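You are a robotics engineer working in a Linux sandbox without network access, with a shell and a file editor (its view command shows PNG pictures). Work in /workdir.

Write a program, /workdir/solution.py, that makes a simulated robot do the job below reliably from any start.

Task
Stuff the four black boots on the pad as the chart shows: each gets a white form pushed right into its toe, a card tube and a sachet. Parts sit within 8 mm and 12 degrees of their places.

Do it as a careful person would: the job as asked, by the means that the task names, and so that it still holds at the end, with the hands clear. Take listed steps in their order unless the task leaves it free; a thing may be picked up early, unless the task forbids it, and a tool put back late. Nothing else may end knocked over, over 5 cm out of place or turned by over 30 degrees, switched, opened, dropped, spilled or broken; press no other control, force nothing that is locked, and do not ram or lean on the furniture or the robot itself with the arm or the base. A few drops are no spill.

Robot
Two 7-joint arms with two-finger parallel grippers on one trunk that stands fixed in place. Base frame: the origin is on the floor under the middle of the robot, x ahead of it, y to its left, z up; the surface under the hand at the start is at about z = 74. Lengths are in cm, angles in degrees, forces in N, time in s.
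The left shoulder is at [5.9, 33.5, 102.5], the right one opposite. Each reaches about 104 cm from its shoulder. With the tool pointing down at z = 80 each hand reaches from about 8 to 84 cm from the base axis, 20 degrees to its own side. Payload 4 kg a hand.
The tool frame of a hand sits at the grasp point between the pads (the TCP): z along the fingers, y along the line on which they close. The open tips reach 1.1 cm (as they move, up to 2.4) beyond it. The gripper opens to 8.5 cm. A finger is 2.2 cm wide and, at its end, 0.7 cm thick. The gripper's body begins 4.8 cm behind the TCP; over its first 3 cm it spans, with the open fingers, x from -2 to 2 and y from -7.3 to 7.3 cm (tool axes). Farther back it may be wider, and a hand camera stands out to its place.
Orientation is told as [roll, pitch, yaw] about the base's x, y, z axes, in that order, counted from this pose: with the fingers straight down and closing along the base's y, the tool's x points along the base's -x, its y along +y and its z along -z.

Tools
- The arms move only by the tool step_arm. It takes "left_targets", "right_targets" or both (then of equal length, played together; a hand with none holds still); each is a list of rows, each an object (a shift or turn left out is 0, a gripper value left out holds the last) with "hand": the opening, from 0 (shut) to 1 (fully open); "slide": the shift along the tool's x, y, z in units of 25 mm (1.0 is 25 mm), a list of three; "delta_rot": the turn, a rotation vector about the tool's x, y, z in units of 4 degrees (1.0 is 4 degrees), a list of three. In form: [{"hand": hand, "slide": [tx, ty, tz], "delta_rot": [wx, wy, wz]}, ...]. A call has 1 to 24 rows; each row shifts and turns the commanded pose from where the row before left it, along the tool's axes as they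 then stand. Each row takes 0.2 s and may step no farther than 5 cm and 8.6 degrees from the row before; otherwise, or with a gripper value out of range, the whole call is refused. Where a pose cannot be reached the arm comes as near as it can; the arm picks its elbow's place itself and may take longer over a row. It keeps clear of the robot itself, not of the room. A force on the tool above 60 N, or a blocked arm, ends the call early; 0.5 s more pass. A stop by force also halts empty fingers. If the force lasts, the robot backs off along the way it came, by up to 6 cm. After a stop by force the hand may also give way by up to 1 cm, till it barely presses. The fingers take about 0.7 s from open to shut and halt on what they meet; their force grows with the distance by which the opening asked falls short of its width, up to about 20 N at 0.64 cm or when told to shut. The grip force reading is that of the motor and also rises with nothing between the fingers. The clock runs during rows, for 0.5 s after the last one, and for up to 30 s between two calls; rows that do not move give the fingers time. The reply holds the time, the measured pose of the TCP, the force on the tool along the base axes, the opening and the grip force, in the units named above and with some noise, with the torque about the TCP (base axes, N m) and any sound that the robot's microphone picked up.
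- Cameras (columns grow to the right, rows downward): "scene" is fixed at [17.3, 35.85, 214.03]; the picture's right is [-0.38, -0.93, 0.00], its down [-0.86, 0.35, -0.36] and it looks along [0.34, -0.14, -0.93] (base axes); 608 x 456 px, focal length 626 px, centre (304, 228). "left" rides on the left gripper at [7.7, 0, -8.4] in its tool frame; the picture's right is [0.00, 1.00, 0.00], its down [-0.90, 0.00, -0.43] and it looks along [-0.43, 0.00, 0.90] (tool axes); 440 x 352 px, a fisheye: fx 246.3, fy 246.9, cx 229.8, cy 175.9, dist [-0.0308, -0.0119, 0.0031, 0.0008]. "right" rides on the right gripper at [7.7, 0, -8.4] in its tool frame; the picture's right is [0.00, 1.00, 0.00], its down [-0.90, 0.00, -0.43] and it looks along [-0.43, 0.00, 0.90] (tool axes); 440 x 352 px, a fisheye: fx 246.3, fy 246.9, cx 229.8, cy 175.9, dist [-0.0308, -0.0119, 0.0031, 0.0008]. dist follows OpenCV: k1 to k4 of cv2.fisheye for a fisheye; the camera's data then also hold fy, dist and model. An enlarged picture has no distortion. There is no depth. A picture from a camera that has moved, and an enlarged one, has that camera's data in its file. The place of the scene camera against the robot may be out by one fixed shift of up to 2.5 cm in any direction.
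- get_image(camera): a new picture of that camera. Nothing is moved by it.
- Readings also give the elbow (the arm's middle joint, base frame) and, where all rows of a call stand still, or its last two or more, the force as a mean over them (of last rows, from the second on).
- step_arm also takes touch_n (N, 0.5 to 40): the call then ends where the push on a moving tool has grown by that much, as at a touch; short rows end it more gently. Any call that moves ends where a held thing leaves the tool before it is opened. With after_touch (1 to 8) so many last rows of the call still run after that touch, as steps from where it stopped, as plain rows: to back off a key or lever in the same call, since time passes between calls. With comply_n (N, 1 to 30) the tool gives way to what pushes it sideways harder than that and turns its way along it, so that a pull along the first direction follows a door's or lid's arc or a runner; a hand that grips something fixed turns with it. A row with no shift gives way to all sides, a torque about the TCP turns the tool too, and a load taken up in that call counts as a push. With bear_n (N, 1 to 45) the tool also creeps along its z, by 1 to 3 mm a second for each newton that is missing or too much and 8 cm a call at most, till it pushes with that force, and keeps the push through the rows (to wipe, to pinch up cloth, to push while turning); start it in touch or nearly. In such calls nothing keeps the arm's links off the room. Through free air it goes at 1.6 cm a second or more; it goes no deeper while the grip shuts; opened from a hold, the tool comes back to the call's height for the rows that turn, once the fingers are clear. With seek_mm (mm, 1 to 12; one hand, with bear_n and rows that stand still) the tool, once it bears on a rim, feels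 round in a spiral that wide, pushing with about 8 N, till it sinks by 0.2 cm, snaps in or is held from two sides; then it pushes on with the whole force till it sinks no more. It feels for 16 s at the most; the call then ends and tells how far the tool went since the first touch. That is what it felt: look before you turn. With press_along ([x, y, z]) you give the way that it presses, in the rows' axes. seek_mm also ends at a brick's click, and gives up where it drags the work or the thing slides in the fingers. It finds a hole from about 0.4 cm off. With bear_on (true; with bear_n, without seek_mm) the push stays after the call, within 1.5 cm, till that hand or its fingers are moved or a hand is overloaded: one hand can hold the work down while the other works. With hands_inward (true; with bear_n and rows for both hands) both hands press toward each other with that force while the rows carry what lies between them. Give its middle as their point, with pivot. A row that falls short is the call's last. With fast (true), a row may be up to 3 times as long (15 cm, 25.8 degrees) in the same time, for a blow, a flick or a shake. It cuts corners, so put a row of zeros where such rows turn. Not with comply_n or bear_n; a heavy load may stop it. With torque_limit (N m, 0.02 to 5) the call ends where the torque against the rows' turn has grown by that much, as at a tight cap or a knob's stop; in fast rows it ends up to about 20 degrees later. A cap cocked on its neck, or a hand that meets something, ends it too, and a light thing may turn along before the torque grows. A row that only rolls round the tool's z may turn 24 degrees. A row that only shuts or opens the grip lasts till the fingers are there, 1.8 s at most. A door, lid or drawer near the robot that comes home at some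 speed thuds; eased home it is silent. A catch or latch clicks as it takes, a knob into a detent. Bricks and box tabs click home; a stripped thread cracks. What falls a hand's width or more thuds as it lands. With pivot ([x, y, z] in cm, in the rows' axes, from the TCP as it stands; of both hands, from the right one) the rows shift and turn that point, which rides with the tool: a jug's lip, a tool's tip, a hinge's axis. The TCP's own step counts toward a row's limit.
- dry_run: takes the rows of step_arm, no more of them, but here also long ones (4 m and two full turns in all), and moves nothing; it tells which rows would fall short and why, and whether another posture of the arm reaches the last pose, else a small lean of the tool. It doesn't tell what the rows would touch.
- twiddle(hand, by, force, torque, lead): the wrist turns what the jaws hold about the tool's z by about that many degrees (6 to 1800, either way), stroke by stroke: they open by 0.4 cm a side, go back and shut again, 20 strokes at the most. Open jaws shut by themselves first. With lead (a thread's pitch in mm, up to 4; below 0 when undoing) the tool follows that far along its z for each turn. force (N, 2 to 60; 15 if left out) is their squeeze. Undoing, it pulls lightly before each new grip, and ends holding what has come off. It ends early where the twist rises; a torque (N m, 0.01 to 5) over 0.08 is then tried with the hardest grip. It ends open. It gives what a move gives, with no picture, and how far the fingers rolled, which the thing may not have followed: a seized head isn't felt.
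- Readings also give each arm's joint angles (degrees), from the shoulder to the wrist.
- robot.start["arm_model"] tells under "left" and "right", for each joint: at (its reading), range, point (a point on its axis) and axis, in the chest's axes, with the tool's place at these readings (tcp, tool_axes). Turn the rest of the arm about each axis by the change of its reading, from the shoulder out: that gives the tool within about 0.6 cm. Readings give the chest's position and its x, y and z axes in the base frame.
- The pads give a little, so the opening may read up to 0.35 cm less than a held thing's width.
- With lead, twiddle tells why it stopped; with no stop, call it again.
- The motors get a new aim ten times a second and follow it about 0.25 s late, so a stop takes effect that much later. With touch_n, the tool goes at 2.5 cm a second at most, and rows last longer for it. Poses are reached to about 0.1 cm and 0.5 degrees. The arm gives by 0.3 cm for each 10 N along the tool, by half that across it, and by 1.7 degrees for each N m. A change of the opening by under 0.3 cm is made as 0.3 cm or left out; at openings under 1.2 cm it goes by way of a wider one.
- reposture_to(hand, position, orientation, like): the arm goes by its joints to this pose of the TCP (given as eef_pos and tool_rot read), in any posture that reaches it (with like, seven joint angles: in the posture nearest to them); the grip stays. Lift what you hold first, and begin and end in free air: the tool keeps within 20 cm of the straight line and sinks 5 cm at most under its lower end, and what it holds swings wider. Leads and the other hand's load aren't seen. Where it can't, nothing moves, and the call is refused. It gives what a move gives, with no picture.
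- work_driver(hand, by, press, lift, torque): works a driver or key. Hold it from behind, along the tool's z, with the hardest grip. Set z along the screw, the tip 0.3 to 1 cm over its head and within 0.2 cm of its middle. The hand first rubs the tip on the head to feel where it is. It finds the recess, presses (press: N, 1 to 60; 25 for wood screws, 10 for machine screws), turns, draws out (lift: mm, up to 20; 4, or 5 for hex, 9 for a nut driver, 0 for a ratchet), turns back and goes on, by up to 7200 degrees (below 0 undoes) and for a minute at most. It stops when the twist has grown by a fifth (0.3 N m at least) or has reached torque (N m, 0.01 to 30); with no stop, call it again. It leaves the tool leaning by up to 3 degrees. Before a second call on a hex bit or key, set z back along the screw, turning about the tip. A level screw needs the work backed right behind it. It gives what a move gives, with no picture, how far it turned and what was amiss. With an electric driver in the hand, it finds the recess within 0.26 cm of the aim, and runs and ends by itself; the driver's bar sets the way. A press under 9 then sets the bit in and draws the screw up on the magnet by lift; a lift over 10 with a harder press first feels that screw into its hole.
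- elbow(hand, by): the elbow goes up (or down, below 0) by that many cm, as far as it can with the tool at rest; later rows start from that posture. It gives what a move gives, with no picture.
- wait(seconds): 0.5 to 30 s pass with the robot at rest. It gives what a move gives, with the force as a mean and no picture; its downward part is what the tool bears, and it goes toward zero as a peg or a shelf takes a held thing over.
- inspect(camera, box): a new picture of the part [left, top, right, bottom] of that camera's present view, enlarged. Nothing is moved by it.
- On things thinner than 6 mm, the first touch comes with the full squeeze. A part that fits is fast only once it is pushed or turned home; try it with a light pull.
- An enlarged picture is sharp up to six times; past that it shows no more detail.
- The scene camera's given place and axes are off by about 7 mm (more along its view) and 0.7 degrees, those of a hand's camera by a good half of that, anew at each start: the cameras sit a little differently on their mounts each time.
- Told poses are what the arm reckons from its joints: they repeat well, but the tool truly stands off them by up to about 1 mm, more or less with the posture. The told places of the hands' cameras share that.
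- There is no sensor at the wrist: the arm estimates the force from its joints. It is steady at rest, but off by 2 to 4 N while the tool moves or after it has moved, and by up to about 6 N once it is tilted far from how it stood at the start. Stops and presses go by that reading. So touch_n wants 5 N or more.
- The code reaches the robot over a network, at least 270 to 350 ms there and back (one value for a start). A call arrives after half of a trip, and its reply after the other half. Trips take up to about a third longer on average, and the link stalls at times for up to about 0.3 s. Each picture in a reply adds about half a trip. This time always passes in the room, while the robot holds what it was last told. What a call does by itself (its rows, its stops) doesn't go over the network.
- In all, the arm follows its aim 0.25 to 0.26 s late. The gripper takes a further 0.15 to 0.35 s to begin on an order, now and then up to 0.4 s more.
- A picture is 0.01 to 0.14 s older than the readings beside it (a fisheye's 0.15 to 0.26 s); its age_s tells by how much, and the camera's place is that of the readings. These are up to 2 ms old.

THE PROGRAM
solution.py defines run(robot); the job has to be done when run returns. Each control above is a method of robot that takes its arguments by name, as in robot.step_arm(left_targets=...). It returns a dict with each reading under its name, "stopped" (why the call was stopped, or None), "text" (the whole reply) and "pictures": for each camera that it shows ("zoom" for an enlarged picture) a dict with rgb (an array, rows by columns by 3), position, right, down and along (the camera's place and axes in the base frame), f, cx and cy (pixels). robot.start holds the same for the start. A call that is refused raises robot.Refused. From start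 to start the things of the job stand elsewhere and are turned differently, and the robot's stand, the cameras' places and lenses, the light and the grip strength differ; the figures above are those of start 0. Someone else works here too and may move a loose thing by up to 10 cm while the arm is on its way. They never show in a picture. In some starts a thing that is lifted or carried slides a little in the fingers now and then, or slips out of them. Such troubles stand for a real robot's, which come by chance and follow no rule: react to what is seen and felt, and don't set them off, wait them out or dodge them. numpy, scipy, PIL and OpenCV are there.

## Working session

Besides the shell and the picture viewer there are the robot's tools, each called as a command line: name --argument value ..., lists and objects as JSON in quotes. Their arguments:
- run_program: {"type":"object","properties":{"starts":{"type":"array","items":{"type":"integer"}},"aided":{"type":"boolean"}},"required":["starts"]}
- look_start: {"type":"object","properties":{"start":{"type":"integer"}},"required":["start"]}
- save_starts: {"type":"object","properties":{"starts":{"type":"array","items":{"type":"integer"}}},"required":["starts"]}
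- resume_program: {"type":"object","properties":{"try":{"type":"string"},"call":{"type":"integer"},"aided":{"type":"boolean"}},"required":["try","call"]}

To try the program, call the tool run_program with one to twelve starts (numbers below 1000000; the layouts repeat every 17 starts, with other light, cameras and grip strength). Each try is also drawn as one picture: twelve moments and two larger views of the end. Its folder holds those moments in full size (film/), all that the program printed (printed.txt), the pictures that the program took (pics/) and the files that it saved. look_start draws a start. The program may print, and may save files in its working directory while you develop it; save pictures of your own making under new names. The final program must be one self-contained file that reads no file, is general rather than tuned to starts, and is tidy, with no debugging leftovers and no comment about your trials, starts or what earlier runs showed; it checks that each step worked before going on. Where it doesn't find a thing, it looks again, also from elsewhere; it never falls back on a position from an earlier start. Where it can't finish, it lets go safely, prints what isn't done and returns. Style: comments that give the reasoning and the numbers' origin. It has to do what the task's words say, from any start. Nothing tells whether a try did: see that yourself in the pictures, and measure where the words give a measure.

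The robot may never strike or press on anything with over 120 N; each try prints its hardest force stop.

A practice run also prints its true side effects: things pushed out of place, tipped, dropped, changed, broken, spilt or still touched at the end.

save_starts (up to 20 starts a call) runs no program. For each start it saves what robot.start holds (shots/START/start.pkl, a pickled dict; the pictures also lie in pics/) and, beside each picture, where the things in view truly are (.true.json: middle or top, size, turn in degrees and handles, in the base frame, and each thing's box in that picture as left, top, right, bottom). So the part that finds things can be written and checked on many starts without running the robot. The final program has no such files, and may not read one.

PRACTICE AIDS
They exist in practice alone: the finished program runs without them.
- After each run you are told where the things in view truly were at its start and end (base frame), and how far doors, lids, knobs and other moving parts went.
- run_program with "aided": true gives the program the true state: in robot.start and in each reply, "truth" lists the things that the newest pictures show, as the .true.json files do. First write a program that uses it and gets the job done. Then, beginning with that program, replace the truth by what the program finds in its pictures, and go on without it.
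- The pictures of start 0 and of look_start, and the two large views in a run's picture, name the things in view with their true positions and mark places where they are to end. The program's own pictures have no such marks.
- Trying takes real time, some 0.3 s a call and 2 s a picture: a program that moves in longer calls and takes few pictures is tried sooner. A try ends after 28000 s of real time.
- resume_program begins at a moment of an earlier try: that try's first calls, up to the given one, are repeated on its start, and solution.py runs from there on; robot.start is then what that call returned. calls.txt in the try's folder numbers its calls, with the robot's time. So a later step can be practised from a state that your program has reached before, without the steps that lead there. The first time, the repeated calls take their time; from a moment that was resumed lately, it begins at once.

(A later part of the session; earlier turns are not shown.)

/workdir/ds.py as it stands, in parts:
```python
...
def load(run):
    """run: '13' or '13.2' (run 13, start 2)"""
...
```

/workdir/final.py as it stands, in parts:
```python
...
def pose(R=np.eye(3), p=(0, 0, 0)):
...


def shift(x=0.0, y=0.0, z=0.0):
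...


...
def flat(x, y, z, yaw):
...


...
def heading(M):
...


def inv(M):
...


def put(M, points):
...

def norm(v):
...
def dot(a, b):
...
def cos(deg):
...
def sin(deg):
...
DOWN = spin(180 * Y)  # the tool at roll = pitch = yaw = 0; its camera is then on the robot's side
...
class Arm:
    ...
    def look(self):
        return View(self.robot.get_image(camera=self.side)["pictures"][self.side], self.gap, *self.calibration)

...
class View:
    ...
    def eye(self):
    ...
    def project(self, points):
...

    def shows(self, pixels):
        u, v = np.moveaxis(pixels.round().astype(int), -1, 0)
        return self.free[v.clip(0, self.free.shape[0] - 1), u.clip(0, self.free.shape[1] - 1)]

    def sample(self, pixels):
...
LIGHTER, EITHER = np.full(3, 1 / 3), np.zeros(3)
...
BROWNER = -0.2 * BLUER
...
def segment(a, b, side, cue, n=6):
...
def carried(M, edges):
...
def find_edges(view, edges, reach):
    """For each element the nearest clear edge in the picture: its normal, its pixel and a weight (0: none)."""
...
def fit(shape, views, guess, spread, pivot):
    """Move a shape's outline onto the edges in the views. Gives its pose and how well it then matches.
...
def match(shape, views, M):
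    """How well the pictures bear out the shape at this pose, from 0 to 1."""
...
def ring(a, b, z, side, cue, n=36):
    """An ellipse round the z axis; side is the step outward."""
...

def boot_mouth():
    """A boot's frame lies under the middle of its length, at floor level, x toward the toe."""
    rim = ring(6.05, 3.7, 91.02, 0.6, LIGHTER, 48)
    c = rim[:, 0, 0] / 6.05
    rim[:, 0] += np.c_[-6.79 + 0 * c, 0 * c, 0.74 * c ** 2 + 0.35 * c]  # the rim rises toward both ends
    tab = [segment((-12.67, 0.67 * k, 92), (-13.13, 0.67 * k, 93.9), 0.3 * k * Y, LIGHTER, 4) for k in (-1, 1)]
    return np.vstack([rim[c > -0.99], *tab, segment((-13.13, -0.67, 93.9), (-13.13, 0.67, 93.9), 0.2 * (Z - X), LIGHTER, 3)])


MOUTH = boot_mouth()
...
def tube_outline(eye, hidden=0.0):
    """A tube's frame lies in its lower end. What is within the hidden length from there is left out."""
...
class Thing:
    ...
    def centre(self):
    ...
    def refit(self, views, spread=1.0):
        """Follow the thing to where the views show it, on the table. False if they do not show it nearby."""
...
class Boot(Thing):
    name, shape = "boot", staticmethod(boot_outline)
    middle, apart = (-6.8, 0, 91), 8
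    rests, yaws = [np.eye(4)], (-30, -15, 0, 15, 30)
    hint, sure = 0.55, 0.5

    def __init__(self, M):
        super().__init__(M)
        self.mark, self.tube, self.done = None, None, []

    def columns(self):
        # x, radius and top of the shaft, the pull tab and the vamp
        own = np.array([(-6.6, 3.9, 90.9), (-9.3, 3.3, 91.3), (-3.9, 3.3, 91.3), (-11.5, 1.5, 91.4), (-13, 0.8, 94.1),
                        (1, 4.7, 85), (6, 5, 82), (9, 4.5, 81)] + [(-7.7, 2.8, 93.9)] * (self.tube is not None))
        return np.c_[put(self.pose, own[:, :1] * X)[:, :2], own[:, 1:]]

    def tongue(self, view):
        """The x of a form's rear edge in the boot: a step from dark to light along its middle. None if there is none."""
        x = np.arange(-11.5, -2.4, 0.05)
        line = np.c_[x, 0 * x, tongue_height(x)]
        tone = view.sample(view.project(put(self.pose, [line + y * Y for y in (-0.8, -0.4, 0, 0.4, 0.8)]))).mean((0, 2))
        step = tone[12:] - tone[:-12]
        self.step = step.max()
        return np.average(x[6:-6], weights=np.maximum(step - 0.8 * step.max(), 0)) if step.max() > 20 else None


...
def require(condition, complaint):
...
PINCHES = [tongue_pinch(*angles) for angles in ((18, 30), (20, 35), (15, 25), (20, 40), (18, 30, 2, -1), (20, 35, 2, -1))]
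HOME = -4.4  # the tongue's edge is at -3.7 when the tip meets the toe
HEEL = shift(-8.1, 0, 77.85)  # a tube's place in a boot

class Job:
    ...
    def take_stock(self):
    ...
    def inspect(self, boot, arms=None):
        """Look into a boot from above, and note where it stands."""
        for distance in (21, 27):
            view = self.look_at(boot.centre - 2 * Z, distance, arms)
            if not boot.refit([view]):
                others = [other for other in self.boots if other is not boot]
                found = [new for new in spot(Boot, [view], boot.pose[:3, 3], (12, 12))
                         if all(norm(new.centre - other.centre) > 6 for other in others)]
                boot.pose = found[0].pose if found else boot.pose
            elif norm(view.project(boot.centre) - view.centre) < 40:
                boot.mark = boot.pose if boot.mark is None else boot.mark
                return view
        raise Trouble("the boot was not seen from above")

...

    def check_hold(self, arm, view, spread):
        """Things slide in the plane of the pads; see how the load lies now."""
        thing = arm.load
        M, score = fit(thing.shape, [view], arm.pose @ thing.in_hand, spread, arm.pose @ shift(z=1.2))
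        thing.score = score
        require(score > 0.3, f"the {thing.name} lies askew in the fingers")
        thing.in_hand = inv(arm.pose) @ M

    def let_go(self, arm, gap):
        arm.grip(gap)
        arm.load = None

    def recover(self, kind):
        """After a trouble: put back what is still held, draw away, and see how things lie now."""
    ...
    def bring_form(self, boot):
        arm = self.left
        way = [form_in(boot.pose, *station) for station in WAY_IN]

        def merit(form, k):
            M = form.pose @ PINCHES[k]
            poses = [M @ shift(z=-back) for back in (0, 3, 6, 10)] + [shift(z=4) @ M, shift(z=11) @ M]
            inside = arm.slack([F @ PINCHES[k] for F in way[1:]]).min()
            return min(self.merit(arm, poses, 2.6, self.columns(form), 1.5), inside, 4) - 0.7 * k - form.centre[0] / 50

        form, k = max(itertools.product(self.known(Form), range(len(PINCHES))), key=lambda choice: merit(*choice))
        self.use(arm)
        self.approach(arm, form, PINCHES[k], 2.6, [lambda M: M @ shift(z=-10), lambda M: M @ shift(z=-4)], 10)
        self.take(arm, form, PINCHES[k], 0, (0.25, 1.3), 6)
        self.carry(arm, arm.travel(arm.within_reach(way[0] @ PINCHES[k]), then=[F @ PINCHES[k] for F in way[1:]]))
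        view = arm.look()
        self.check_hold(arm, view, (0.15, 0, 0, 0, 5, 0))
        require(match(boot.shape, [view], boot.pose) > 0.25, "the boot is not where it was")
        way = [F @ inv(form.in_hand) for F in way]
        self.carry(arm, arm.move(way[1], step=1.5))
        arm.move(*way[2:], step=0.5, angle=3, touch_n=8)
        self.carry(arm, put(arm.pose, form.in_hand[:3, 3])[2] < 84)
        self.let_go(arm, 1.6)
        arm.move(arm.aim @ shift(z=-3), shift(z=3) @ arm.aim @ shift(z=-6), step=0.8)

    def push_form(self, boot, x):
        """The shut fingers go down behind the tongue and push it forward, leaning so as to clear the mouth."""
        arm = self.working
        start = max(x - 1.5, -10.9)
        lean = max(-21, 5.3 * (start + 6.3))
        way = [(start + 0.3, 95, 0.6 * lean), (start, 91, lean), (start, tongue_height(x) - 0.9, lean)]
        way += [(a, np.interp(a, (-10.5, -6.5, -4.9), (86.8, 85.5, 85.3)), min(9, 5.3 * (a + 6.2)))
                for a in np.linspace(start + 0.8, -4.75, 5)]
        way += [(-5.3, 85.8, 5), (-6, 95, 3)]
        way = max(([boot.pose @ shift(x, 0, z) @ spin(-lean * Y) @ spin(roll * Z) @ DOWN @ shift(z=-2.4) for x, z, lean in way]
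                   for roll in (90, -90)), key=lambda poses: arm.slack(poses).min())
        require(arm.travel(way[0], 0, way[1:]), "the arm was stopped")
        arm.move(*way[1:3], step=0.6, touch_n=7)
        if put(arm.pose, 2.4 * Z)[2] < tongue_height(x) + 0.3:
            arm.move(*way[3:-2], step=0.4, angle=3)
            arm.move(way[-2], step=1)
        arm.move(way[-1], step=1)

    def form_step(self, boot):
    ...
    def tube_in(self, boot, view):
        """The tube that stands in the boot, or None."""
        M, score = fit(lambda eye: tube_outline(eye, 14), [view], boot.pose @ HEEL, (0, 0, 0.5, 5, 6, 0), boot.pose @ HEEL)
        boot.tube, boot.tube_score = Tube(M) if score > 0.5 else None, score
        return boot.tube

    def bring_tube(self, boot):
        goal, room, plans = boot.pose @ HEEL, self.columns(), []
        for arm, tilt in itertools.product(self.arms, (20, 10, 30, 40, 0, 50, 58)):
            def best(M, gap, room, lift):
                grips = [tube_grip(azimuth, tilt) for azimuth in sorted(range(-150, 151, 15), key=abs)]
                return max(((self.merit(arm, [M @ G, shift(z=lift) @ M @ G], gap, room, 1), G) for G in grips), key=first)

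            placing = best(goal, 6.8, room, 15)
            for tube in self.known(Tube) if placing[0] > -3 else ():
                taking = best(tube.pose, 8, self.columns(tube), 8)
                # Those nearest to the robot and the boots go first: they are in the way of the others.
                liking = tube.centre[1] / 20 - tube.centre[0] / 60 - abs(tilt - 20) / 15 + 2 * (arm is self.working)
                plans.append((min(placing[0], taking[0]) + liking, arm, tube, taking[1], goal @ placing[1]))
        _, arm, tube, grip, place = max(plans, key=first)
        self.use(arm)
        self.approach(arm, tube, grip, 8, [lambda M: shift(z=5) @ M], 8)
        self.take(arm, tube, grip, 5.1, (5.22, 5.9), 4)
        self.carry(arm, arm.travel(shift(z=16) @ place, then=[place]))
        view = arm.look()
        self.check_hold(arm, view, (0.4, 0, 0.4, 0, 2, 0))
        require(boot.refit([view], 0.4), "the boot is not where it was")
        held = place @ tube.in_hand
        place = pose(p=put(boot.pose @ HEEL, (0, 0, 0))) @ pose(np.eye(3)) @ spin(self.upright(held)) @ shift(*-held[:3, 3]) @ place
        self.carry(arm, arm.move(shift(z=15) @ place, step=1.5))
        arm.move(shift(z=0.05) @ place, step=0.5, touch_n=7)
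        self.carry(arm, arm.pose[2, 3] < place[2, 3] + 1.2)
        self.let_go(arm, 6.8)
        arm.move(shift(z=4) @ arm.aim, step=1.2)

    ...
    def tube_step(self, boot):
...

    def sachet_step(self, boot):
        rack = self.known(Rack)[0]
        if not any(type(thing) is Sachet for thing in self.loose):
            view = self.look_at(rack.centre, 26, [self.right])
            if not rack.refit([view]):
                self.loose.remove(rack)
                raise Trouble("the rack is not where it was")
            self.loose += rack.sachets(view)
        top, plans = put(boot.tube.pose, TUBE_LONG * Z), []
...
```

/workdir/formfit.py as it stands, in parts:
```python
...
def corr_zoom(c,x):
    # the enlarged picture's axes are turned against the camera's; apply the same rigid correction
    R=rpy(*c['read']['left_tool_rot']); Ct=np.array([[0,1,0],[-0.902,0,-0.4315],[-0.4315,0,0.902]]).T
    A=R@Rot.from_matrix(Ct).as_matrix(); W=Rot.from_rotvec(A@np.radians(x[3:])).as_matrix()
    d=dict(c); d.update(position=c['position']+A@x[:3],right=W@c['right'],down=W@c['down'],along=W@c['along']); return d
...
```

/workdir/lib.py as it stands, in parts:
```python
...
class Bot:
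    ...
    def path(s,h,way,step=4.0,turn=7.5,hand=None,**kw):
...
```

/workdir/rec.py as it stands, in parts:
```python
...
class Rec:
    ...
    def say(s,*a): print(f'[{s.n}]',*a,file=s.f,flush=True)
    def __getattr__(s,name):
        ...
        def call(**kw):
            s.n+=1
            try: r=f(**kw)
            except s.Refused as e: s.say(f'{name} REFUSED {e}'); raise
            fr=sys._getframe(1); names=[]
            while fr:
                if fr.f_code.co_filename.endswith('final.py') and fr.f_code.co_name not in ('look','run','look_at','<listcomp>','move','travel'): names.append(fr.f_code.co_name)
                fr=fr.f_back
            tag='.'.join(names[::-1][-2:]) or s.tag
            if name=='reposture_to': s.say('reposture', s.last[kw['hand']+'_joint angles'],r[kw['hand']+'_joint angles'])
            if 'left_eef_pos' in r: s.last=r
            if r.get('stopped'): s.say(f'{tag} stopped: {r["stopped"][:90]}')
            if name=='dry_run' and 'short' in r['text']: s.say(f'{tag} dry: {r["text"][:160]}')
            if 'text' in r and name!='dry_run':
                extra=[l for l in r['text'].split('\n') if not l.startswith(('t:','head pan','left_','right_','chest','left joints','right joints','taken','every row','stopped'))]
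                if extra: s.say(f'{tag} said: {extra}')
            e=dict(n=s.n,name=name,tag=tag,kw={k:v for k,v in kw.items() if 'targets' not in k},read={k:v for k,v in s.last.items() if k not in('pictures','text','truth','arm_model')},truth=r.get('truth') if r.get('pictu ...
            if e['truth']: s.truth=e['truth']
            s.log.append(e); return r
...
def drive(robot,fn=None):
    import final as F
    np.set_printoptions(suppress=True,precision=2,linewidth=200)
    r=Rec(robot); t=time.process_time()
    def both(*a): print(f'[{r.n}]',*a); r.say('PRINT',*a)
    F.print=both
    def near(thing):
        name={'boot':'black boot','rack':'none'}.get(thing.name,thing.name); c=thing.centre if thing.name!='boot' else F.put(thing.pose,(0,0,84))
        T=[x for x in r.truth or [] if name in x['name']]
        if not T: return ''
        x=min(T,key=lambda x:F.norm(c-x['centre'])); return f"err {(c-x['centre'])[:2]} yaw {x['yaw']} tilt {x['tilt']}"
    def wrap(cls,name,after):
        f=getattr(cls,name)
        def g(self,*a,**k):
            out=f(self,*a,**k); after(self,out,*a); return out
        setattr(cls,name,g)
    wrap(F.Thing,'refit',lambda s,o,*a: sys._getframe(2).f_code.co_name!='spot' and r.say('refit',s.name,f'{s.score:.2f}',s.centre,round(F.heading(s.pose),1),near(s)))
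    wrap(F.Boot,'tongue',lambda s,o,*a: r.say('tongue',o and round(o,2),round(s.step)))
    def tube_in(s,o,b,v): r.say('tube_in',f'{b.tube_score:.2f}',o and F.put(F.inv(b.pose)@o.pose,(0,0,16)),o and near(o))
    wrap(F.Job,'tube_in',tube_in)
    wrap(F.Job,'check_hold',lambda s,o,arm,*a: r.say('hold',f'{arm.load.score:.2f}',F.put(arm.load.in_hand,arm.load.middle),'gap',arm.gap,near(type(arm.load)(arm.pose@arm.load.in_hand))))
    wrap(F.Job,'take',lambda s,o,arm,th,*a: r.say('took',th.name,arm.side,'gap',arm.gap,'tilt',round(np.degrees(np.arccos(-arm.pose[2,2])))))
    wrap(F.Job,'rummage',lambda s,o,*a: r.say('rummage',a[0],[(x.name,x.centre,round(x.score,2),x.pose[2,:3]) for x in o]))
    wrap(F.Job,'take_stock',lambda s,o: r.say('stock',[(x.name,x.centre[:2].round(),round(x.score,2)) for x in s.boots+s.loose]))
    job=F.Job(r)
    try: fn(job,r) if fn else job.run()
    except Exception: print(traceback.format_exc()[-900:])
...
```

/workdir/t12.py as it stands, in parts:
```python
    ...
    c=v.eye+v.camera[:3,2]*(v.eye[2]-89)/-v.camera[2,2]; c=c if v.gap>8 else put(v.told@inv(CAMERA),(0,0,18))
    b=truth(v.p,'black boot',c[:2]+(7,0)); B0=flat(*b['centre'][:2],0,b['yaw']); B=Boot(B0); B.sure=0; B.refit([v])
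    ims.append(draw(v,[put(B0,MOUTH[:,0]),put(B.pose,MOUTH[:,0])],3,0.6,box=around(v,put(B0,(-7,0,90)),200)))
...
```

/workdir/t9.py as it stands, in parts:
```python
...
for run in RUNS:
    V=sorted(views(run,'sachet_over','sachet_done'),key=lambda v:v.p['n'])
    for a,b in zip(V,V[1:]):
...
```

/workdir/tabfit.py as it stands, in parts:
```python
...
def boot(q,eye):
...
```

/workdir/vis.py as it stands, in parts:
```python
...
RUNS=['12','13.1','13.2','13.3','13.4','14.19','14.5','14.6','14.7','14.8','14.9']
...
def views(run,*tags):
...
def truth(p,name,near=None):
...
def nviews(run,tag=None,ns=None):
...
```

View /workdir/v/a.png

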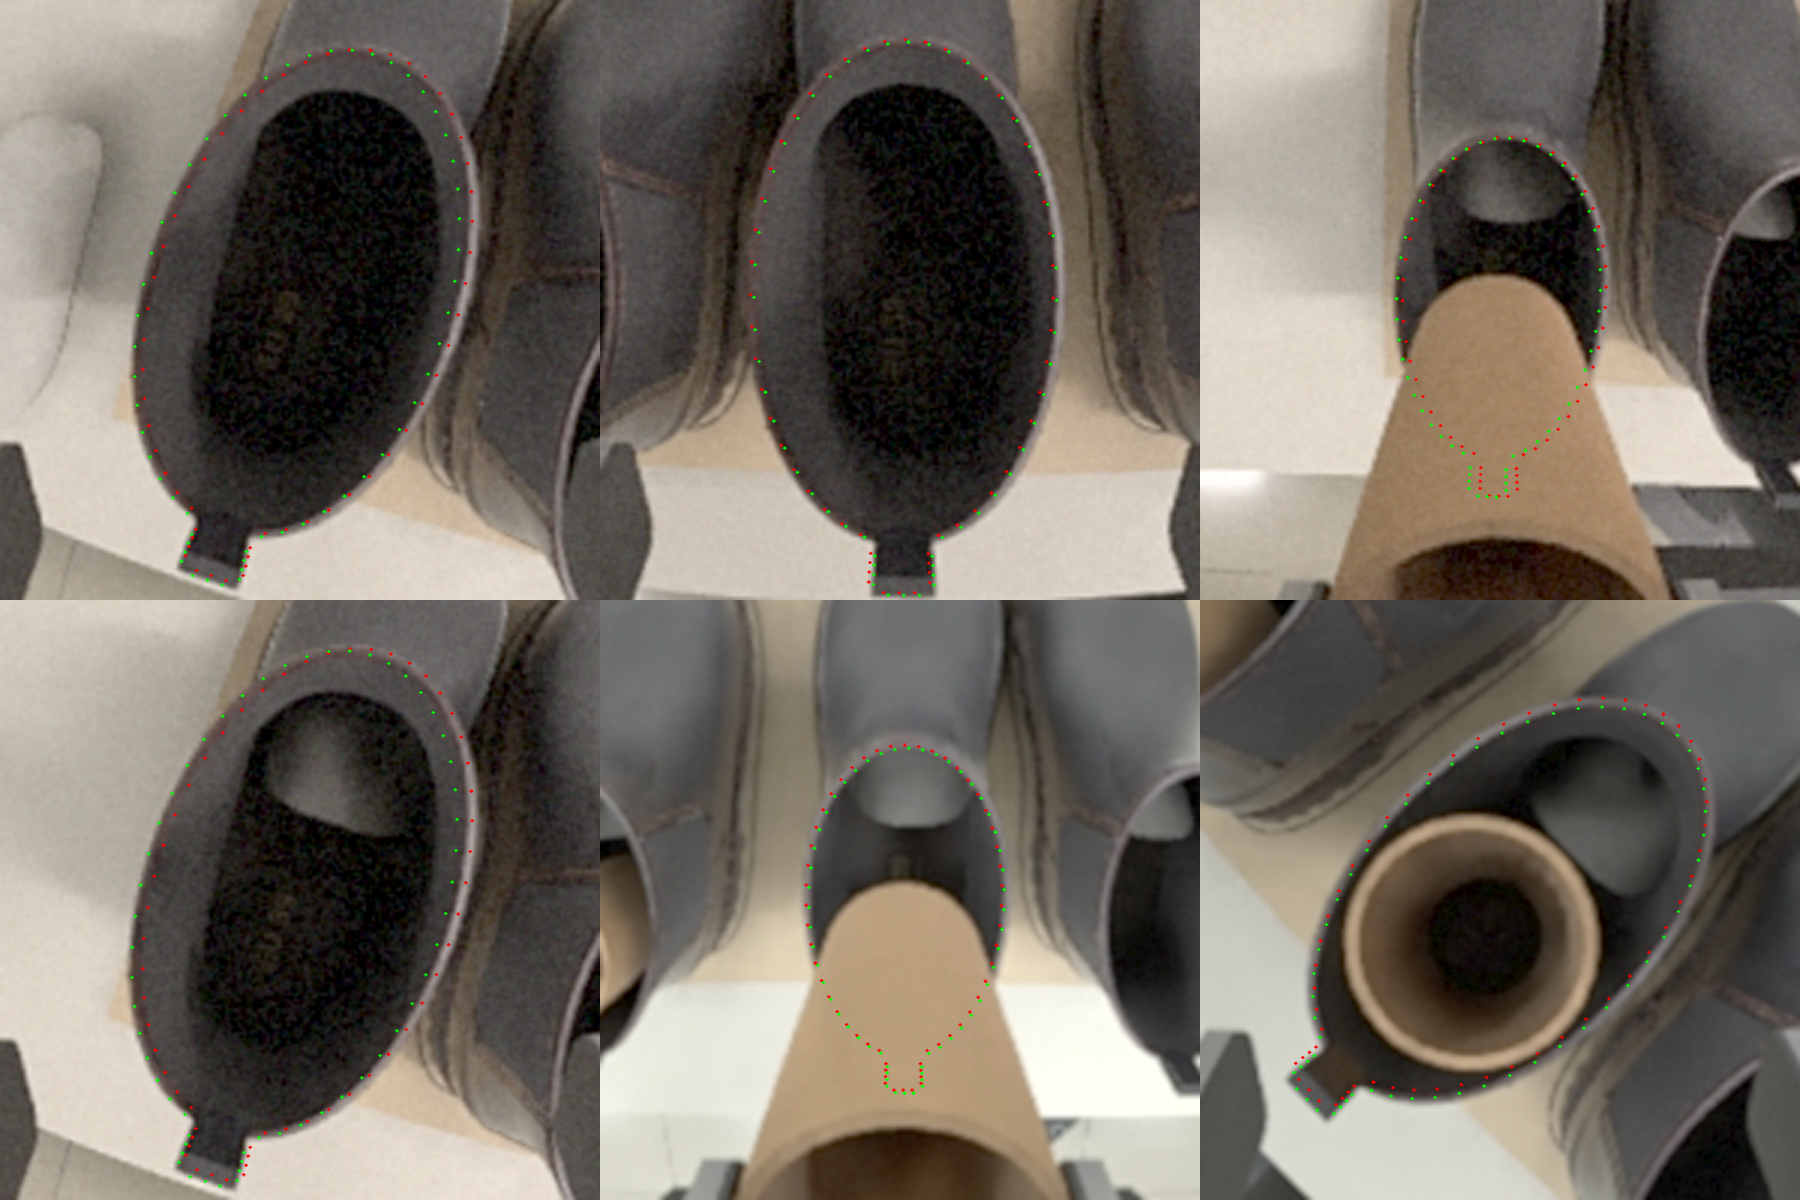

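```bash
cd /workdir && cat > t13.py <<'E'
from vis import *
def mouth(q,light):
    out=[]
    for d,sel,side in ((q[3],light,0.6),(-q[4],~light,0.6),(q[5],~light,-0.1)):
        E=ring(q[1]+d,q[2]+d,q[6],side,LIGHTER,48); c=E[:,0,0]/(q[1]+d); E[:,0]+=np.c_[q[0]+0*c,0*c,q[7]*c*c+q[8]*c]; out.append(E[sel&(c>-.99)])
    return np.vstack(out+[MOUTH[-11:]])
I=[]
for run in RUNS+['15.10','15.11']:
    for v in (views(run,'form_in','rim')[::2] if run in RUNS else nviews(run,'inspect')[::2]):
        c=v.eye+v.camera[:3,2]*(v.eye[2]-89)/-v.camera[2,2]; b=truth(v.p,'black boot',c[:2]+(7,0)); B0=flat(*b['centre'][:2],0,b['yaw']); B=Boot(B0); B.refit([v])
        P=ring(6.05+.7,3.7+.7,91.3,1,LIGHTER,48)[:,0]-(6.79,0,0); light=v.sample(v.project(put(B.pose,P))[None])[0].mean(-1)>145
        I.append([v,B0,B.pose,light,b['name'][0],run,B.pose])
def stats(k):
    for h in 'lr':
        D=np.array([np.r_[put(inv(i[1])@i[k],(-6.8,0,0))[:2]+(6.8,0),heading(inv(i[1])@i[k])] for i in I if i[4]==h and i[0].p['side']=='left']); print(h,D.mean(0),D.std(0),D.min(0),D.max(0))
stats(2)
q=np.array([-6.79,6.05,3.7,.12,.12,.12,91.02,.74,.35]); q0=q.copy()
for it in range(3):
    A=[];b=[];W=[];mt=[]
    for i in I:
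        v=i[0]; i[6],m=fit(lambda e:mouth(q,i[3]),[v],i[2],(.3,.3,0,0,0,2),shift(*put(i[2],(-6.8,0,91)))); mt.append(m)
        E=carried(i[6],mouth(q,i[3])); ac,px,w=find_edges(v,E,2.5); at=v.project(E[:,0])
        A.append(np.array([dot(v.project(carried(i[6],mouth(q+1e-4*e,i[3]))[:,0])-at,ac)/1e-4 for e in np.eye(len(q))]).T); b.append(dot(px-at,ac)); W.append(w)
    A,b,W=np.vstack(A),np.concatenate(b),np.concatenate(W); d=0*q; lam=np.array([5,5,5,5,5,5,1e5,1e5,1e5])
    for _ in range(10):
        r=b-A@d; w=W**2/(1+(r*W/0.4)**2); d=np.linalg.solve(A.T@(A*w[:,None])+np.diag(lam),A.T@(w*b)-lam*(q-q0))
    q=q+d; print(q.round(3).tolist(),np.average(abs(r),weights=W).round(2),np.percentile(mt,[0,10,50]))
stats(6)
for i in I:
    if i[5]=='15.10' and i[4]=='l': print(put(inv(i[1])@i[6],(-6.8,0,0))[:2],heading(inv(i[1])@i[6]).round(1),end='; ')
# tube ring profile
print()
for run in ['15.10','15.11','14.5','14.7']:
    V=[v for v in nviews(run,'inspect')][-3:] if run[:2]=='15' else views(run,'sachet_done')[:2]
    for v in V:
        c=v.eye+v.camera[:3,2]*(v.eye[2]-92)/-v.camera[2,2]; t=truth(v.p,'tube',c[:2]); T=shift(*t['centre'][:2],77.8)
        T,m=fit(lambda e:tube_outline(e,14),[v],T,(.6,.6,0,0,0,0),T); r=np.arange(2.0,3.21,0.1); a=np.arange(0,360,10)
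        prof=v.sample(v.project(put(T,np.stack([r[:,None]*cos(a),r[:,None]*sin(a),16+0*r[:,None]*a],-1)))).mean((1,2)); print(run,round(m,2),round(v.eye[2]),prof.round())
E
python t13.py
```

```text
l [-0.13  0.18  0.36] [0.07 0.08 0.58] [-0.27 -0.05 -0.46] [0.07 0.32 1.75]
r [-0.13 -0.09 -0.12] [0.07 0.07 0.36] [-0.28 -0.21 -1.02] [0.07 0.1  0.6 ]
[-6.804, 6.049, 3.71, 0.107, 0.119, 0.141, 91.02, 0.74, 0.35] 0.56 [0.55 0.6  0.68]
[-6.825, 6.054, 3.719, 0.092, 0.108, 0.158, 91.02, 0.74, 0.35] 0.58 [0.57 0.62 0.72]
[-6.851, 6.06, 3.729, 0.074, 0.092, 0.177, 91.02, 0.74, 0.35] 0.53 [0.59 0.65 0.75]
l [ 0.01  0.1  -0.31] [0.06 0.08 0.38] [-0.11 -0.12 -1.11] [0.12 0.24 0.54]
r [ 0.01 -0.05  0.2 ] [0.06 0.07 0.47] [-0.11 -0.17 -0.56] [0.12 0.16 1.08]
[-6.77 -0.  ] -0.6; [-6.78  0.01] -0.6; [-6.77  0.08] -0.6; [-6.82  0.04] -0.6; [-6.85  0.03] -0.7; [-6.8   0.03] -0.6; [-6.81  0.02] -0.6; [-6.73  0.07] -0.6; 
15.10 0.49 111 [ 70.  75.  80.  86.  97. 119. 135. 129.  99.  60.  49.  56.  64.]
15.10 0.53 110 [ 73.  78.  83.  88.  97. 119. 135. 129.  99.  64.  56.  60.  64.]
15.10 0.52 109 [ 77.  84.  94. 102. 110. 138. 160. 149.  94.  48.  53.  66.  77.]
15.11 0.51 110 [ 75.  82.  89.  93. 100. 124. 143. 137. 101.  58.  49.  58.  67.]
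15.11 0.51 110 [ 75.  80.  85.  88.  96. 121. 141. 135.  99.  56.  47.  55.  63.]
15.11 0.61 110 [ 87.  95. 101. 109. 129. 153. 148. 104.  62.  57.  64.  70.  78.]
14.5 0.56 110 [ 86.  93.  98. 100. 111. 136. 154. 148. 117.  78.  63.  63.  66.]
14.5 0.58 110 [ 87.  92.  95.  98. 109. 136. 154. 148. 116.  79.  62.  62.  63.]
14.7 0.57 110 [ 83.  93. 100. 103. 110. 138. 161. 151. 104.  62.  59.  63.  64.]
14.7 0.59 110 [ 88.  96. 100. 102. 109. 139. 164. 155. 108.  66.  61.  64.  68.]
```

```bash
cd /workdir && python - <<'E'
s=open('src/e_shapes.py').read()
a=s.index('def boot_mouth():'); b=s.index('SLOTS =')
s=s[:a]+'''def boot_rim(out, side):
    """A line round a boot's mouth, so far outside the middle of its piping. It rises toward both ends.

    A boot's frame lies under the middle of its length, at floor level, x toward the toe.
    """
    rim = ring(6.06 + out, 3.73 + out, 91.02, side, LIGHTER, 48)
    c = rim[:, 0, 0] / (6.06 + out)
    rim[:, 0] += np.c_[-6.85 + 0 * c, 0 * c, 0.74 * c ** 2 + 0.35 * c]
    return rim[c > -0.99]


TAB = np.vstack([segment((-12.67, 0.67 * k, 92), (-13.13, 0.67 * k, 93.9), 0.3 * k * Y, LIGHTER, 4) for k in (-1, 1)]
                + [segment((-13.13, -0.67, 93.9), (-13.13, 0.67, 93.9), 0.2 * (Z - X), LIGHTER, 3)])
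MOUTH = np.vstack([boot_rim(0, 0.6), TAB])
TUBE_OUT, TUBE_IN, TUBE_LONG = 2.76, 2.485, 16.0
TUBE_END = np.vstack([ring(2.8, 2.8, TUBE_LONG, -0.1, EITHER), ring(2.47, 2.47, TUBE_LONG, 0.1, LIGHTER)])  # in a boot


def tube_outline(eye):
    """A tube's frame lies in its lower end."""
    edges = []
    for z, facing in ((0, eye[2] < 0), (TUBE_LONG, eye[2] > TUBE_LONG)):
        outer = ring(TUBE_OUT, TUBE_OUT, z, -0.4, BROWNER, 28)
        near = dot(eye[:2] - outer[:, 0, :2], outer[:, 0, :2]) > 0
        if facing:
            outer[near, 2] /= 4
            outer[near, 3] = LIGHTER  # the cut end against the wall
            edges += [outer, ring(TUBE_IN, TUBE_IN, z, 0.1, LIGHTER, 28)]
        else:
            outer[:, 2] = 0.4 * np.sign(TUBE_LONG / 2 - z) * Z
            edges.append(outer[near])
    away = norm(eye[:2])
    for k in (-1, 1) if away > TUBE_OUT + 1 else ():
        a = np.degrees(np.arctan2(eye[1], eye[0]) + k * np.arccos(TUBE_OUT / away))
        out = np.array([cos(a), sin(a), 0])
        edges.append(segment(TUBE_OUT * out, TUBE_OUT * out + TUBE_LONG * Z, -0.6 * out, BROWNER, 13))
    return np.vstack(edges)


'''+s[b:]
open('src/e_shapes.py','w').write(s)

s=open('src/d_view.py').read()
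s=s.replace('''    def shows(self, pixels):''','''    def behind(self, points):
        """The same view without what a convex thing with these points hides."""
        view, hidden = copy.copy(self), np.zeros(self.free.shape, np.uint8)
        cv2.fillConvexPoly(hidden, cv2.convexHull(self.project(points).round().astype(np.int32)), 1)
        view.free = self.free & (cv2.dilate(hidden, np.ones((11, 11), np.uint8)) == 0)
        return view

    def shows(self, pixels):''')
open('src/d_view.py','w').write(s)

s=open('src/f_things.py').read()
s=s.replace('''    name, shape = "boot", staticmethod(boot_outline)
    middle, apart = (-6.8, 0, 91), 8''','''    name, shape = "boot", staticmethod(lambda eye: MOUTH)
    middle, apart = (-6.85, 0, 91), 8''')
s=s.replace('''    def tongue(self, view):''','''    def sharpen(self, view):
        """Against a light ground the piping shows its outer edge, against a dark one its inner edge or both."""
        light = view.sample(view.project(put(self.pose, boot_rim(0.7, 1)[:, :1]))).mean((1, 2)) > 145
        edges = np.vstack([boot_rim(0.08, 1)[light], boot_rim(-0.09, 1)[~light], boot_rim(0.18, -1)[~light], TAB])
        self.pose = fit(lambda eye: edges, [view], self.pose, (0.3, 0.3, 0, 0, 0, 2), shift(*self.centre))[0]

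    def tongue(self, view):''')
open('src/f_things.py','w').write(s)

s=open('src/g_job.py').read()
s=s.replace('''                boot.mark = boot.pose if''','''                boot.sharpen(view)
                boot.mark = boot.pose if''')
s=s.replace("HOME = -4.4  # the tongue's edge is at -3.7","HOME = -4.55  # the tongue's edge is at -3.75").replace("HEEL = shift(-8.1,","HEEL = shift(-8.15,").replace("-4.75, 5)","-4.85, 5)")
s=s.replace("lambda eye: tube_outline(eye, 14)","lambda eye: TUBE_END").replace("(5.22, 5.9)","(5.18, 5.9)")
a=s.index("    def check_hold("); b=s.index("    def let_go(")
s=s[:a]+'''    def check_hold(self, arm, boot, spread, noise):
        """Things slide in the plane of the pads: see how the load lies now, and that the boot is still there."""
        thing, view = arm.load, arm.look()
        expected = arm.pose @ thing.in_hand
        M, thing.score = fit(thing.shape, [view], expected, spread, arm.pose @ shift(z=1.2))
        require(thing.score > 0.3, f"the {thing.name} lies askew in the fingers")
        if norm(put(M, thing.hull) - put(expected, thing.hull)).max() > noise:
            thing.in_hand = inv(arm.pose) @ M
        seen = Boot(boot.pose)
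        there = seen.refit([view.behind(put(M, thing.hull))], 0.6)
        self.seen = seen
        require(there and norm(seen.centre - boot.centre) < 0.7, "the boot is not where it was")

'''+s[b:]
s=s.replace('''        view = arm.look()
        self.check_hold(arm, view, (0.15, 0, 0, 0, 5, 0))
        require(match(boot.shape, [view], boot.pose) > 0.25, "the boot is not where it was")
''','''        self.check_hold(arm, boot, (0.15, 0, 0, 0, 5, 0), 0)
''')
s=s.replace('''        view = arm.look()
        self.check_hold(arm, view, (0.4, 0, 0.4, 0, 2, 0))
        require(boot.refit([view], 0.4), "the boot is not where it was")
''','''        self.check_hold(arm, boot, (0.3, 0, 0, 0, 3, 0), 0.7)
''')
open('src/g_job.py','w').write(s)
s=open('rec.py').read()
s=s.replace("    wrap(F.Boot,'tongue'","    wrap(F.Boot,'sharpen',lambda s,o,*a: r.say('boot',f'{s.score:.2f}',s.centre,round(F.heading(s.pose),1),near(s)))\n    wrap(F.Boot,'tongue'")
s=s.replace("co_name!='spot' and","co_name not in('spot','inspect') and").replace("c=thing.centre if thing.name!='boot' else F.put(thing.pose,(0,0,84))","c=F.put(thing.pose,{'boot':(0,0,84),'form':(0,0,4.9)}.get(thing.name,thing.middle))")
s=s.replace("[(x.name,x.centre[:2].round(),round(x.score,2)) for x in s.boots+s.loose]","*[f'{x.name}{x.centre[:2].round()}{x.score:.2f}' for x in s.boots+s.loose]").replace("[(x.name,x.centre,round(x.score,2),x.pose[2,:3]) for x in o]","*[f'{x.name}{x.centre.round(1)}{x.score:.2f}{x.pose[2,:3]}' for x in o]")
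open('rec.py','w').write(s)
E
./build.sh; cat > solution.py <<'E'
import sys; sys.path.insert(0,'/workdir')
from rec import drive
import final as F, numpy as np
def exp(job,r):
    job.take_stock()
    fi=F.form_in; even=int(r.start['left_eef_pos'][0]*100)%2
    mv=F.Arm.move
    def move(s,*g,**k):
        if k.get('touch_n')==8 and len(g)>5:
            out=[]
            for part in (g[:3],g[3:5],g[5:7],g[7:]):
                ok=mv(s,*part,**dict(k,touch_n=14)); out.append((F.put(s.pose,s.load.in_hand[:3,3])[2].round(1),s.force))
                if not ok: break
            r.say('INS',*out); return ok
        return mv(s,*g,**k)
    F.Arm.move=move
    for b,off in zip(job.boots,(.35,-.6,.6,-.35) if even else (-.35,.6,-.6,.35)):
        F.form_in=lambda B,*a: fi(B@F.shift(y=off),*a); r.say('OFF',off)
        for _ in range(4):
            try:
                if job.form_step(b): b.done.append('form'); break
            except F.Trouble as t: r.say('TROUBLE',t); job.recover(F.Form); F.form_in=fi
    F.Arm.move=mv
    F.DROP_LIKING=lambda az: abs(az%180-90)/30
    for b in job.boots: job.tube_step(b); job.tube_step(b)
    for b in job.boots[::-1]: job.sachet_step(b)
def run(robot): drive(robot,exp)
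E
cat > drops.py <<'E'
from vis import *
import sys
for run in sys.argv[1:]:
    R=ds.load(run); log=R['log']
    for i,e in enumerate(log):
        if e['name']=='get_image' and e['tag']=='sachet_step':
            side=e['kw']['camera']; rel=[x for x in log[i:] if 'let_go' in x['tag']]; after=[x for x in log[i:] if x['name']=='get_image' and 'inspect' in x['tag']]
            if not rel or not after: continue
            rd=rel[0]['read']; tool=pose(Rotation.from_euler('xyz',rd[side+'_tool_rot'],degrees=True).as_matrix(),rd[side+'_eef_pos'])@DOWN; p=put(tool,(0,0,2)); b=after[0]
            T=truth(b,'tube',p[:2]); Bt=truth(b,'black boot',p[:2]+(8,0)); B=flat(*Bt['centre'][:2],0,Bt['yaw']); s=truth(b,'sachet',p[:2]) if truth(b,'sachet') else None; f=lambda c:put(inv(B),c)
            print(run,side[0],'az',round((heading(tool)-Bt['yaw'])%180),'tool',round(np.degrees(np.arccos(-tool[2,2]))),'tube',f(T['centre'])[:2],T['tilt'],'rel',f(p),'->',(f(s['centre']),s['tilt'],round((s['yaw']-Bt['yaw'])%180)) if s and norm(s['centre'][:2]-p[:2])<3 else None)
E
python -c "import final"
```

```text
(no output)
```

run_program --starts '[12,13,15,16]' --aided true

```text
start 12: the program ran to its end; ended at 809 s after 381 calls; force stops 0; side effects: none; picture: runs/016_start12/film.png
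truly, at the start (base frame, cm): marked boot pad middle [46.1, 12.3, 74.2], turned -90.0 degrees; left black boot middle [46.0, 30.5, 84.2], turned 0.0 degrees; right black boot middle [46.0, 19.3, 84.2], turned 0.0 degrees; left black boot middle [46.0, 5.3, 84.2], turned 0.0 degrees; right black boot middle [46.1, -5.9, 84.2], turned 0.0 degrees; white shoe form middle [37.4, 42.6, 78.9], turned 1.0 degrees; card tube middle [58.8, -21.5, 82.0], turned -115.0 degrees; silica gel sachet middle [35.0, -19.7, 77.1], turned -99.0 degrees; white shoe form middle [35.8, 54.9, 78.9], turned -16.0 degrees; card tube middle [48.9, -27.8, 82.0], turned -29.0 degrees; silica gel sachet middle [33.8, -26.8, 77.1], turned -99.0 degrees; white shoe form middle [55.4, 43.0, 78.9], turned 3.0 degrees; card tube middle [74.2, -15.1, 82.0], turned 80.0 degrees; silica gel sachet middle [39.9, -20.5, 77.1], turned -99.0 degrees; white shoe form middle [60.1, 55.6, 78.9], turned -8.0 degrees; card tube middle [55.2, -37.5, 82.0], turned -30.0 degrees
truly, at the end (base frame, cm): marked boot pad middle [46.2, 12.3, 74.2], turned -90.0 degrees; left black boot middle [46.1, 30.5, 84.2], turned 0.0 degrees; right black boot middle [46.0, 20.2, 84.2], turned -4.0 degrees; left black boot middle [46.1, 5.3, 84.2], turned 0.0 degrees; right black boot middle [45.9, -5.3, 84.2], turned -4.0 degrees; white shoe form middle [49.9, -5.6, 81.4], turned -3.0 degrees; card tube middle [38.4, 30.6, 85.7], turned -90.0 degrees; silica gel sachet middle [39.1, 30.5, 80.3], turned -91.0 degrees; white shoe form middle [50.0, 5.3, 81.4], turned 0.0 degrees; card tube middle [38.3, 20.8, 85.7], turned -19.0 degrees; silica gel sachet middle [38.8, 5.1, 80.3], turned 90.0 degrees; white shoe form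 middle [50.1, 30.4, 81.4], turned 0.0 degrees; card tube middle [38.3, -5.1, 85.7], turned 67.0 degrees; silica gel sachet middle [38.8, 20.6, 80.3], turned 85.0 degrees; white shoe form middle [49.9, 20.3, 81.4], turned -3.0 degrees; card tube middle [38.4, 5.5, 85.7], turned -30.0 degrees
cpu 59 calls 381 t 808.6

start 13: the program ran to its end; ended at 83 s after 44 calls; force stops 0; side effects: none; picture: runs/016_start13/film.png
truly, at the start (base frame, cm): marked boot pad middle [62.7, 20.4, 74.2], turned -96.0 degrees; left black boot middle [64.3, 38.5, 84.2], turned -6.0 degrees; right black boot middle [63.3, 27.4, 84.2], turned -6.0 degrees; left black boot middle [61.9, 13.4, 84.2], turned -6.0 degrees; right black boot middle [60.9, 2.3, 84.2], turned -6.0 degrees; white shoe form middle [50.9, 52.6, 78.9], turned 2.0 degrees; card tube middle [64.7, -13.0, 82.0], turned 173.0 degrees; silica gel sachet middle [48.4, -13.1, 77.1], turned -85.0 degrees; white shoe form middle [50.4, 61.8, 78.9], turned -2.0 degrees; card tube middle [61.6, -32.4, 82.0], turned -7.0 degrees; silica gel sachet middle [49.0, -20.3, 77.1], turned -85.0 degrees; white shoe form middle [71.7, 53.3, 78.9], turned -8.0 degrees; card tube middle [83.6, -12.7, 82.0], turned -150.0 degrees; silica gel sachet middle [53.4, -12.7, 77.1], turned -85.0 degrees; white shoe form middle [68.9, 68.4, 78.9], turned 33.0 degrees; card tube middle [78.8, -26.7, 82.0], turned 1.0 degrees
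truly, at the end (base frame, cm): marked boot pad middle [62.7, 20.4, 74.2], turned -96.0 degrees; left black boot middle [64.3, 38.5, 84.2], turned -6.0 degrees; right black boot middle [63.3, 27.4, 84.2], turned -6.0 degrees; left black boot middle [61.9, 13.4, 84.2], turned -6.0 degrees; right black boot middle [60.9, 2.3, 84.2], turned -6.0 degrees; white shoe form middle [50.9, 52.6, 78.9], turned 2.0 degrees; card tube middle [64.7, -13.0, 82.0], turned 173.0 degrees; silica gel sachet middle [48.4, -13.1, 77.1], turned -85.0 degrees; white shoe form middle [50.4, 61.8, 78.9], turned -2.0 degrees; card tube middle [61.6, -32.4, 82.0], turned -7.0 degrees; silica gel sachet middle [49.0, -20.3, 77.1], turned -85.0 degrees; white shoe form middle [71.7, 53.3, 78.9], turned -8.0 degrees; card tube middle [83.6, -12.7, 82.0], turned -150.0 degrees; silica gel sachet middle [53.4, -12.7, 77.1], turned -85.0 degrees; white shoe form middle [68.9, 68.4, 78.9], turned 33.0 degrees; card tube middle [78.8, -26.7, 82.0], turned 1.0 degrees
Traceback (most recent call last):
  File "/workdir/rec.py", line 56, in drive
    try: fn(job,r) if fn else job.run()
         ~~^^^^^^^
  File "solution.py", line 5, in exp
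    job.take_stock()
    ~~~~~~~~~~~~~~^^
  File "/workdir/rec.py", line 44, in g
    out=f(self,*a,**k); after(self,out,*a); return out
  File "/workdir/final.py", line 900, in take_stock
    require(len(self.boots) == 4, "the four boots were not found")
    ~~~~~~~^^^^^^^^^^^^^^^^^^^^^^^^^^^^^^^^^^^^^^^^^^^^^^^^^^^^^^^
  File "/workdir/final.py", line 817, in require
    raise Trouble(complaint)
final.Trouble: the four boots were not found

cpu 12 calls 44 t 82.2

start 15: the program ran to its end; ended at 835 s after 388 calls; force stops 0; side effects: none; picture: runs/016_start15/film.png
truly, at the start (base frame, cm): marked boot pad middle [51.0, 22.4, 74.2], turned -89.0 degrees; left black boot middle [50.7, 40.5, 84.2], turned 1.0 degrees; right black boot middle [50.9, 29.4, 84.2], turned 1.0 degrees; left black boot middle [51.0, 15.3, 84.2], turned 1.0 degrees; right black boot middle [51.2, 4.2, 84.2], turned 1.0 degrees; white shoe form middle [43.1, 52.8, 78.9], turned 1.0 degrees; card tube middle [58.7, -12.1, 82.0], turned -122.0 degrees; silica gel sachet middle [34.2, -7.9, 77.1], turned -92.0 degrees; white shoe form middle [40.4, 62.8, 78.9], turned 1.0 degrees; card tube middle [47.8, -24.2, 82.0], turned 28.0 degrees; silica gel sachet middle [34.0, -15.1, 77.1], turned -92.0 degrees; white shoe form middle [68.0, 53.3, 78.9], turned 2.0 degrees; card tube middle [71.8, -4.6, 82.0], turned -73.0 degrees; silica gel sachet middle [39.2, -8.0, 77.1], turned -92.0 degrees; white shoe form middle [61.2, 65.5, 78.9], turned -26.0 degrees; card tube middle [65.9, -28.6, 82.0], turned 87.0 degrees
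truly, at the end (base frame, cm): marked boot pad middle [51.1, 22.4, 74.2], turned -89.0 degrees; left black boot middle [50.8, 40.5, 84.2], turned 1.0 degrees; right black boot middle [50.8, 29.5, 84.2], turned -1.0 degrees; left black boot middle [50.9, 15.2, 84.2], turned 3.0 degrees; right black boot middle [51.2, 4.3, 84.2], turned 0.0 degrees; white shoe form middle [54.8, 40.6, 81.4], turned -1.0 degrees; card tube middle [42.9, 40.6, 85.7], turned -123.0 degrees; silica gel sachet middle [43.6, 40.5, 80.3], turned 90.0 degrees; white shoe form middle [55.1, 4.4, 81.4], turned 2.0 degrees; card tube middle [42.9, 29.7, 85.7], turned 49.0 degrees; white shoe form middle [54.7, 29.5, 81.4], turned 0.0 degrees; card tube middle [43.3, 14.8, 85.7], turned -71.0 degrees; white shoe form middle [54.8, 15.4, 81.4], turned 2.0 degrees; card tube middle [43.3, 4.6, 85.7], turned 88.0 degrees; left sole middle [52.4, -55.9, 76.7], turned 0.0 degrees; sole rest middle [52.2, -50.0, 75.1], turned -90.0 degrees
cpu 58 calls 388 t 834.0

start 16: the program ran to its end; ended at 609 s after 275 calls; force stops 0; side effects: stuff tube is still touched; picture: runs/016_start16/film.png
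truly, at the start (base frame, cm): marked boot pad middle [64.7, 21.0, 74.2], turned -90.0 degrees; left black boot middle [64.6, 39.2, 84.2], turned 0.0 degrees; right black boot middle [64.6, 28.0, 84.2], turned 0.0 degrees; left black boot middle [64.6, 14.0, 84.2], turned 0.0 degrees; right black boot middle [64.6, 2.8, 84.2], turned 0.0 degrees; white shoe form middle [51.0, 51.2, 78.9], turned 1.0 degrees; card tube middle [65.9, -13.8, 82.0], turned -68.0 degrees; silica gel sachet middle [49.3, -11.7, 77.1], turned -85.0 degrees; white shoe form middle [50.9, 65.6, 78.9], turned -4.0 degrees; card tube middle [60.5, -30.2, 82.0], turned 170.0 degrees; silica gel sachet middle [49.9, -18.8, 77.1], turned -85.0 degrees; white shoe form middle [74.1, 52.2, 78.9], turned -7.0 degrees; card tube middle [78.8, -11.0, 82.0], turned 14.0 degrees; silica gel sachet middle [54.2, -11.2, 77.1], turned -85.0 degrees; white shoe form middle [68.8, 63.2, 78.9], turned 1.0 degrees; card tube middle [87.8, -24.0, 82.0], turned 34.0 degrees
truly, at the end (base frame, cm): marked boot pad middle [64.7, 21.0, 74.2], turned -90.0 degrees; left black boot middle [64.6, 39.2, 84.2], turned 0.0 degrees; right black boot middle [64.5, 28.3, 84.2], turned -3.0 degrees; left black boot middle [64.4, 13.8, 84.2], turned 2.0 degrees; right black boot middle [64.6, 3.0, 84.2], turned -1.0 degrees; white shoe form middle [68.4, 2.9, 81.4], turned 1.0 degrees; card tube middle [56.5, 39.3, 91.5], turned -54.0 degrees; silica gel sachet middle [49.3, -11.7, 77.1], turned -85.0 degrees; white shoe form middle [63.6, 39.4, 82.3], turned 1.0 degrees; card tube middle [60.5, -30.2, 82.0], turned 170.0 degrees; silica gel sachet middle [49.9, -18.8, 77.1], turned -85.0 degrees; white shoe form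 middle [68.4, 13.9, 81.4], turned 1.0 degrees; card tube middle [78.8, -11.0, 82.0], turned 14.0 degrees; silica gel sachet middle [54.2, -11.2, 77.1], turned -85.0 degrees; white shoe form middle [68.4, 28.1, 81.4], turned -2.0 degrees; card tube middle [87.8, -24.0, 82.0], turned 34.0 degrees
Traceback (most recent call last):
  File "/workdir/rec.py", line 56, in drive
    try: fn(job,r) if fn else job.run()
         ~~^^^^^^^
  File "solution.py", line 25, in exp
    for b in job.boots: job.tube_step(b); job.tube_step(b)
                        ~~~~~~~~~~~~~^^^
  File "/workdir/final.py", line 1102, in tube_step
    self.bring_tube(boot)
    ~~~~~~~~~~~~~~~^^^^^^
  File "/workdir/final.py", line 1091, in bring_tube
    self.carry(arm, arm.pose[2, 3] < place[2, 3] + 1.2)
    ~~~~~~~~~~^^^^^^^^^^^^^^^^^^^^^^^^^^^^^^^^^^^^^^^^^
  File "/workdir/final.py", line 976, in carry
    require(arrived, "the arm was stopped")
    ~~~~~~~^^^^^^^^^^^^^^^^^^^^^^^^^^^^^^^^
  File "/workdir/final.py", line 817, in require
    raise Trouble(complaint)
final.Trouble: the arm was stopped

cpu 53 calls 275 t 609.0
```

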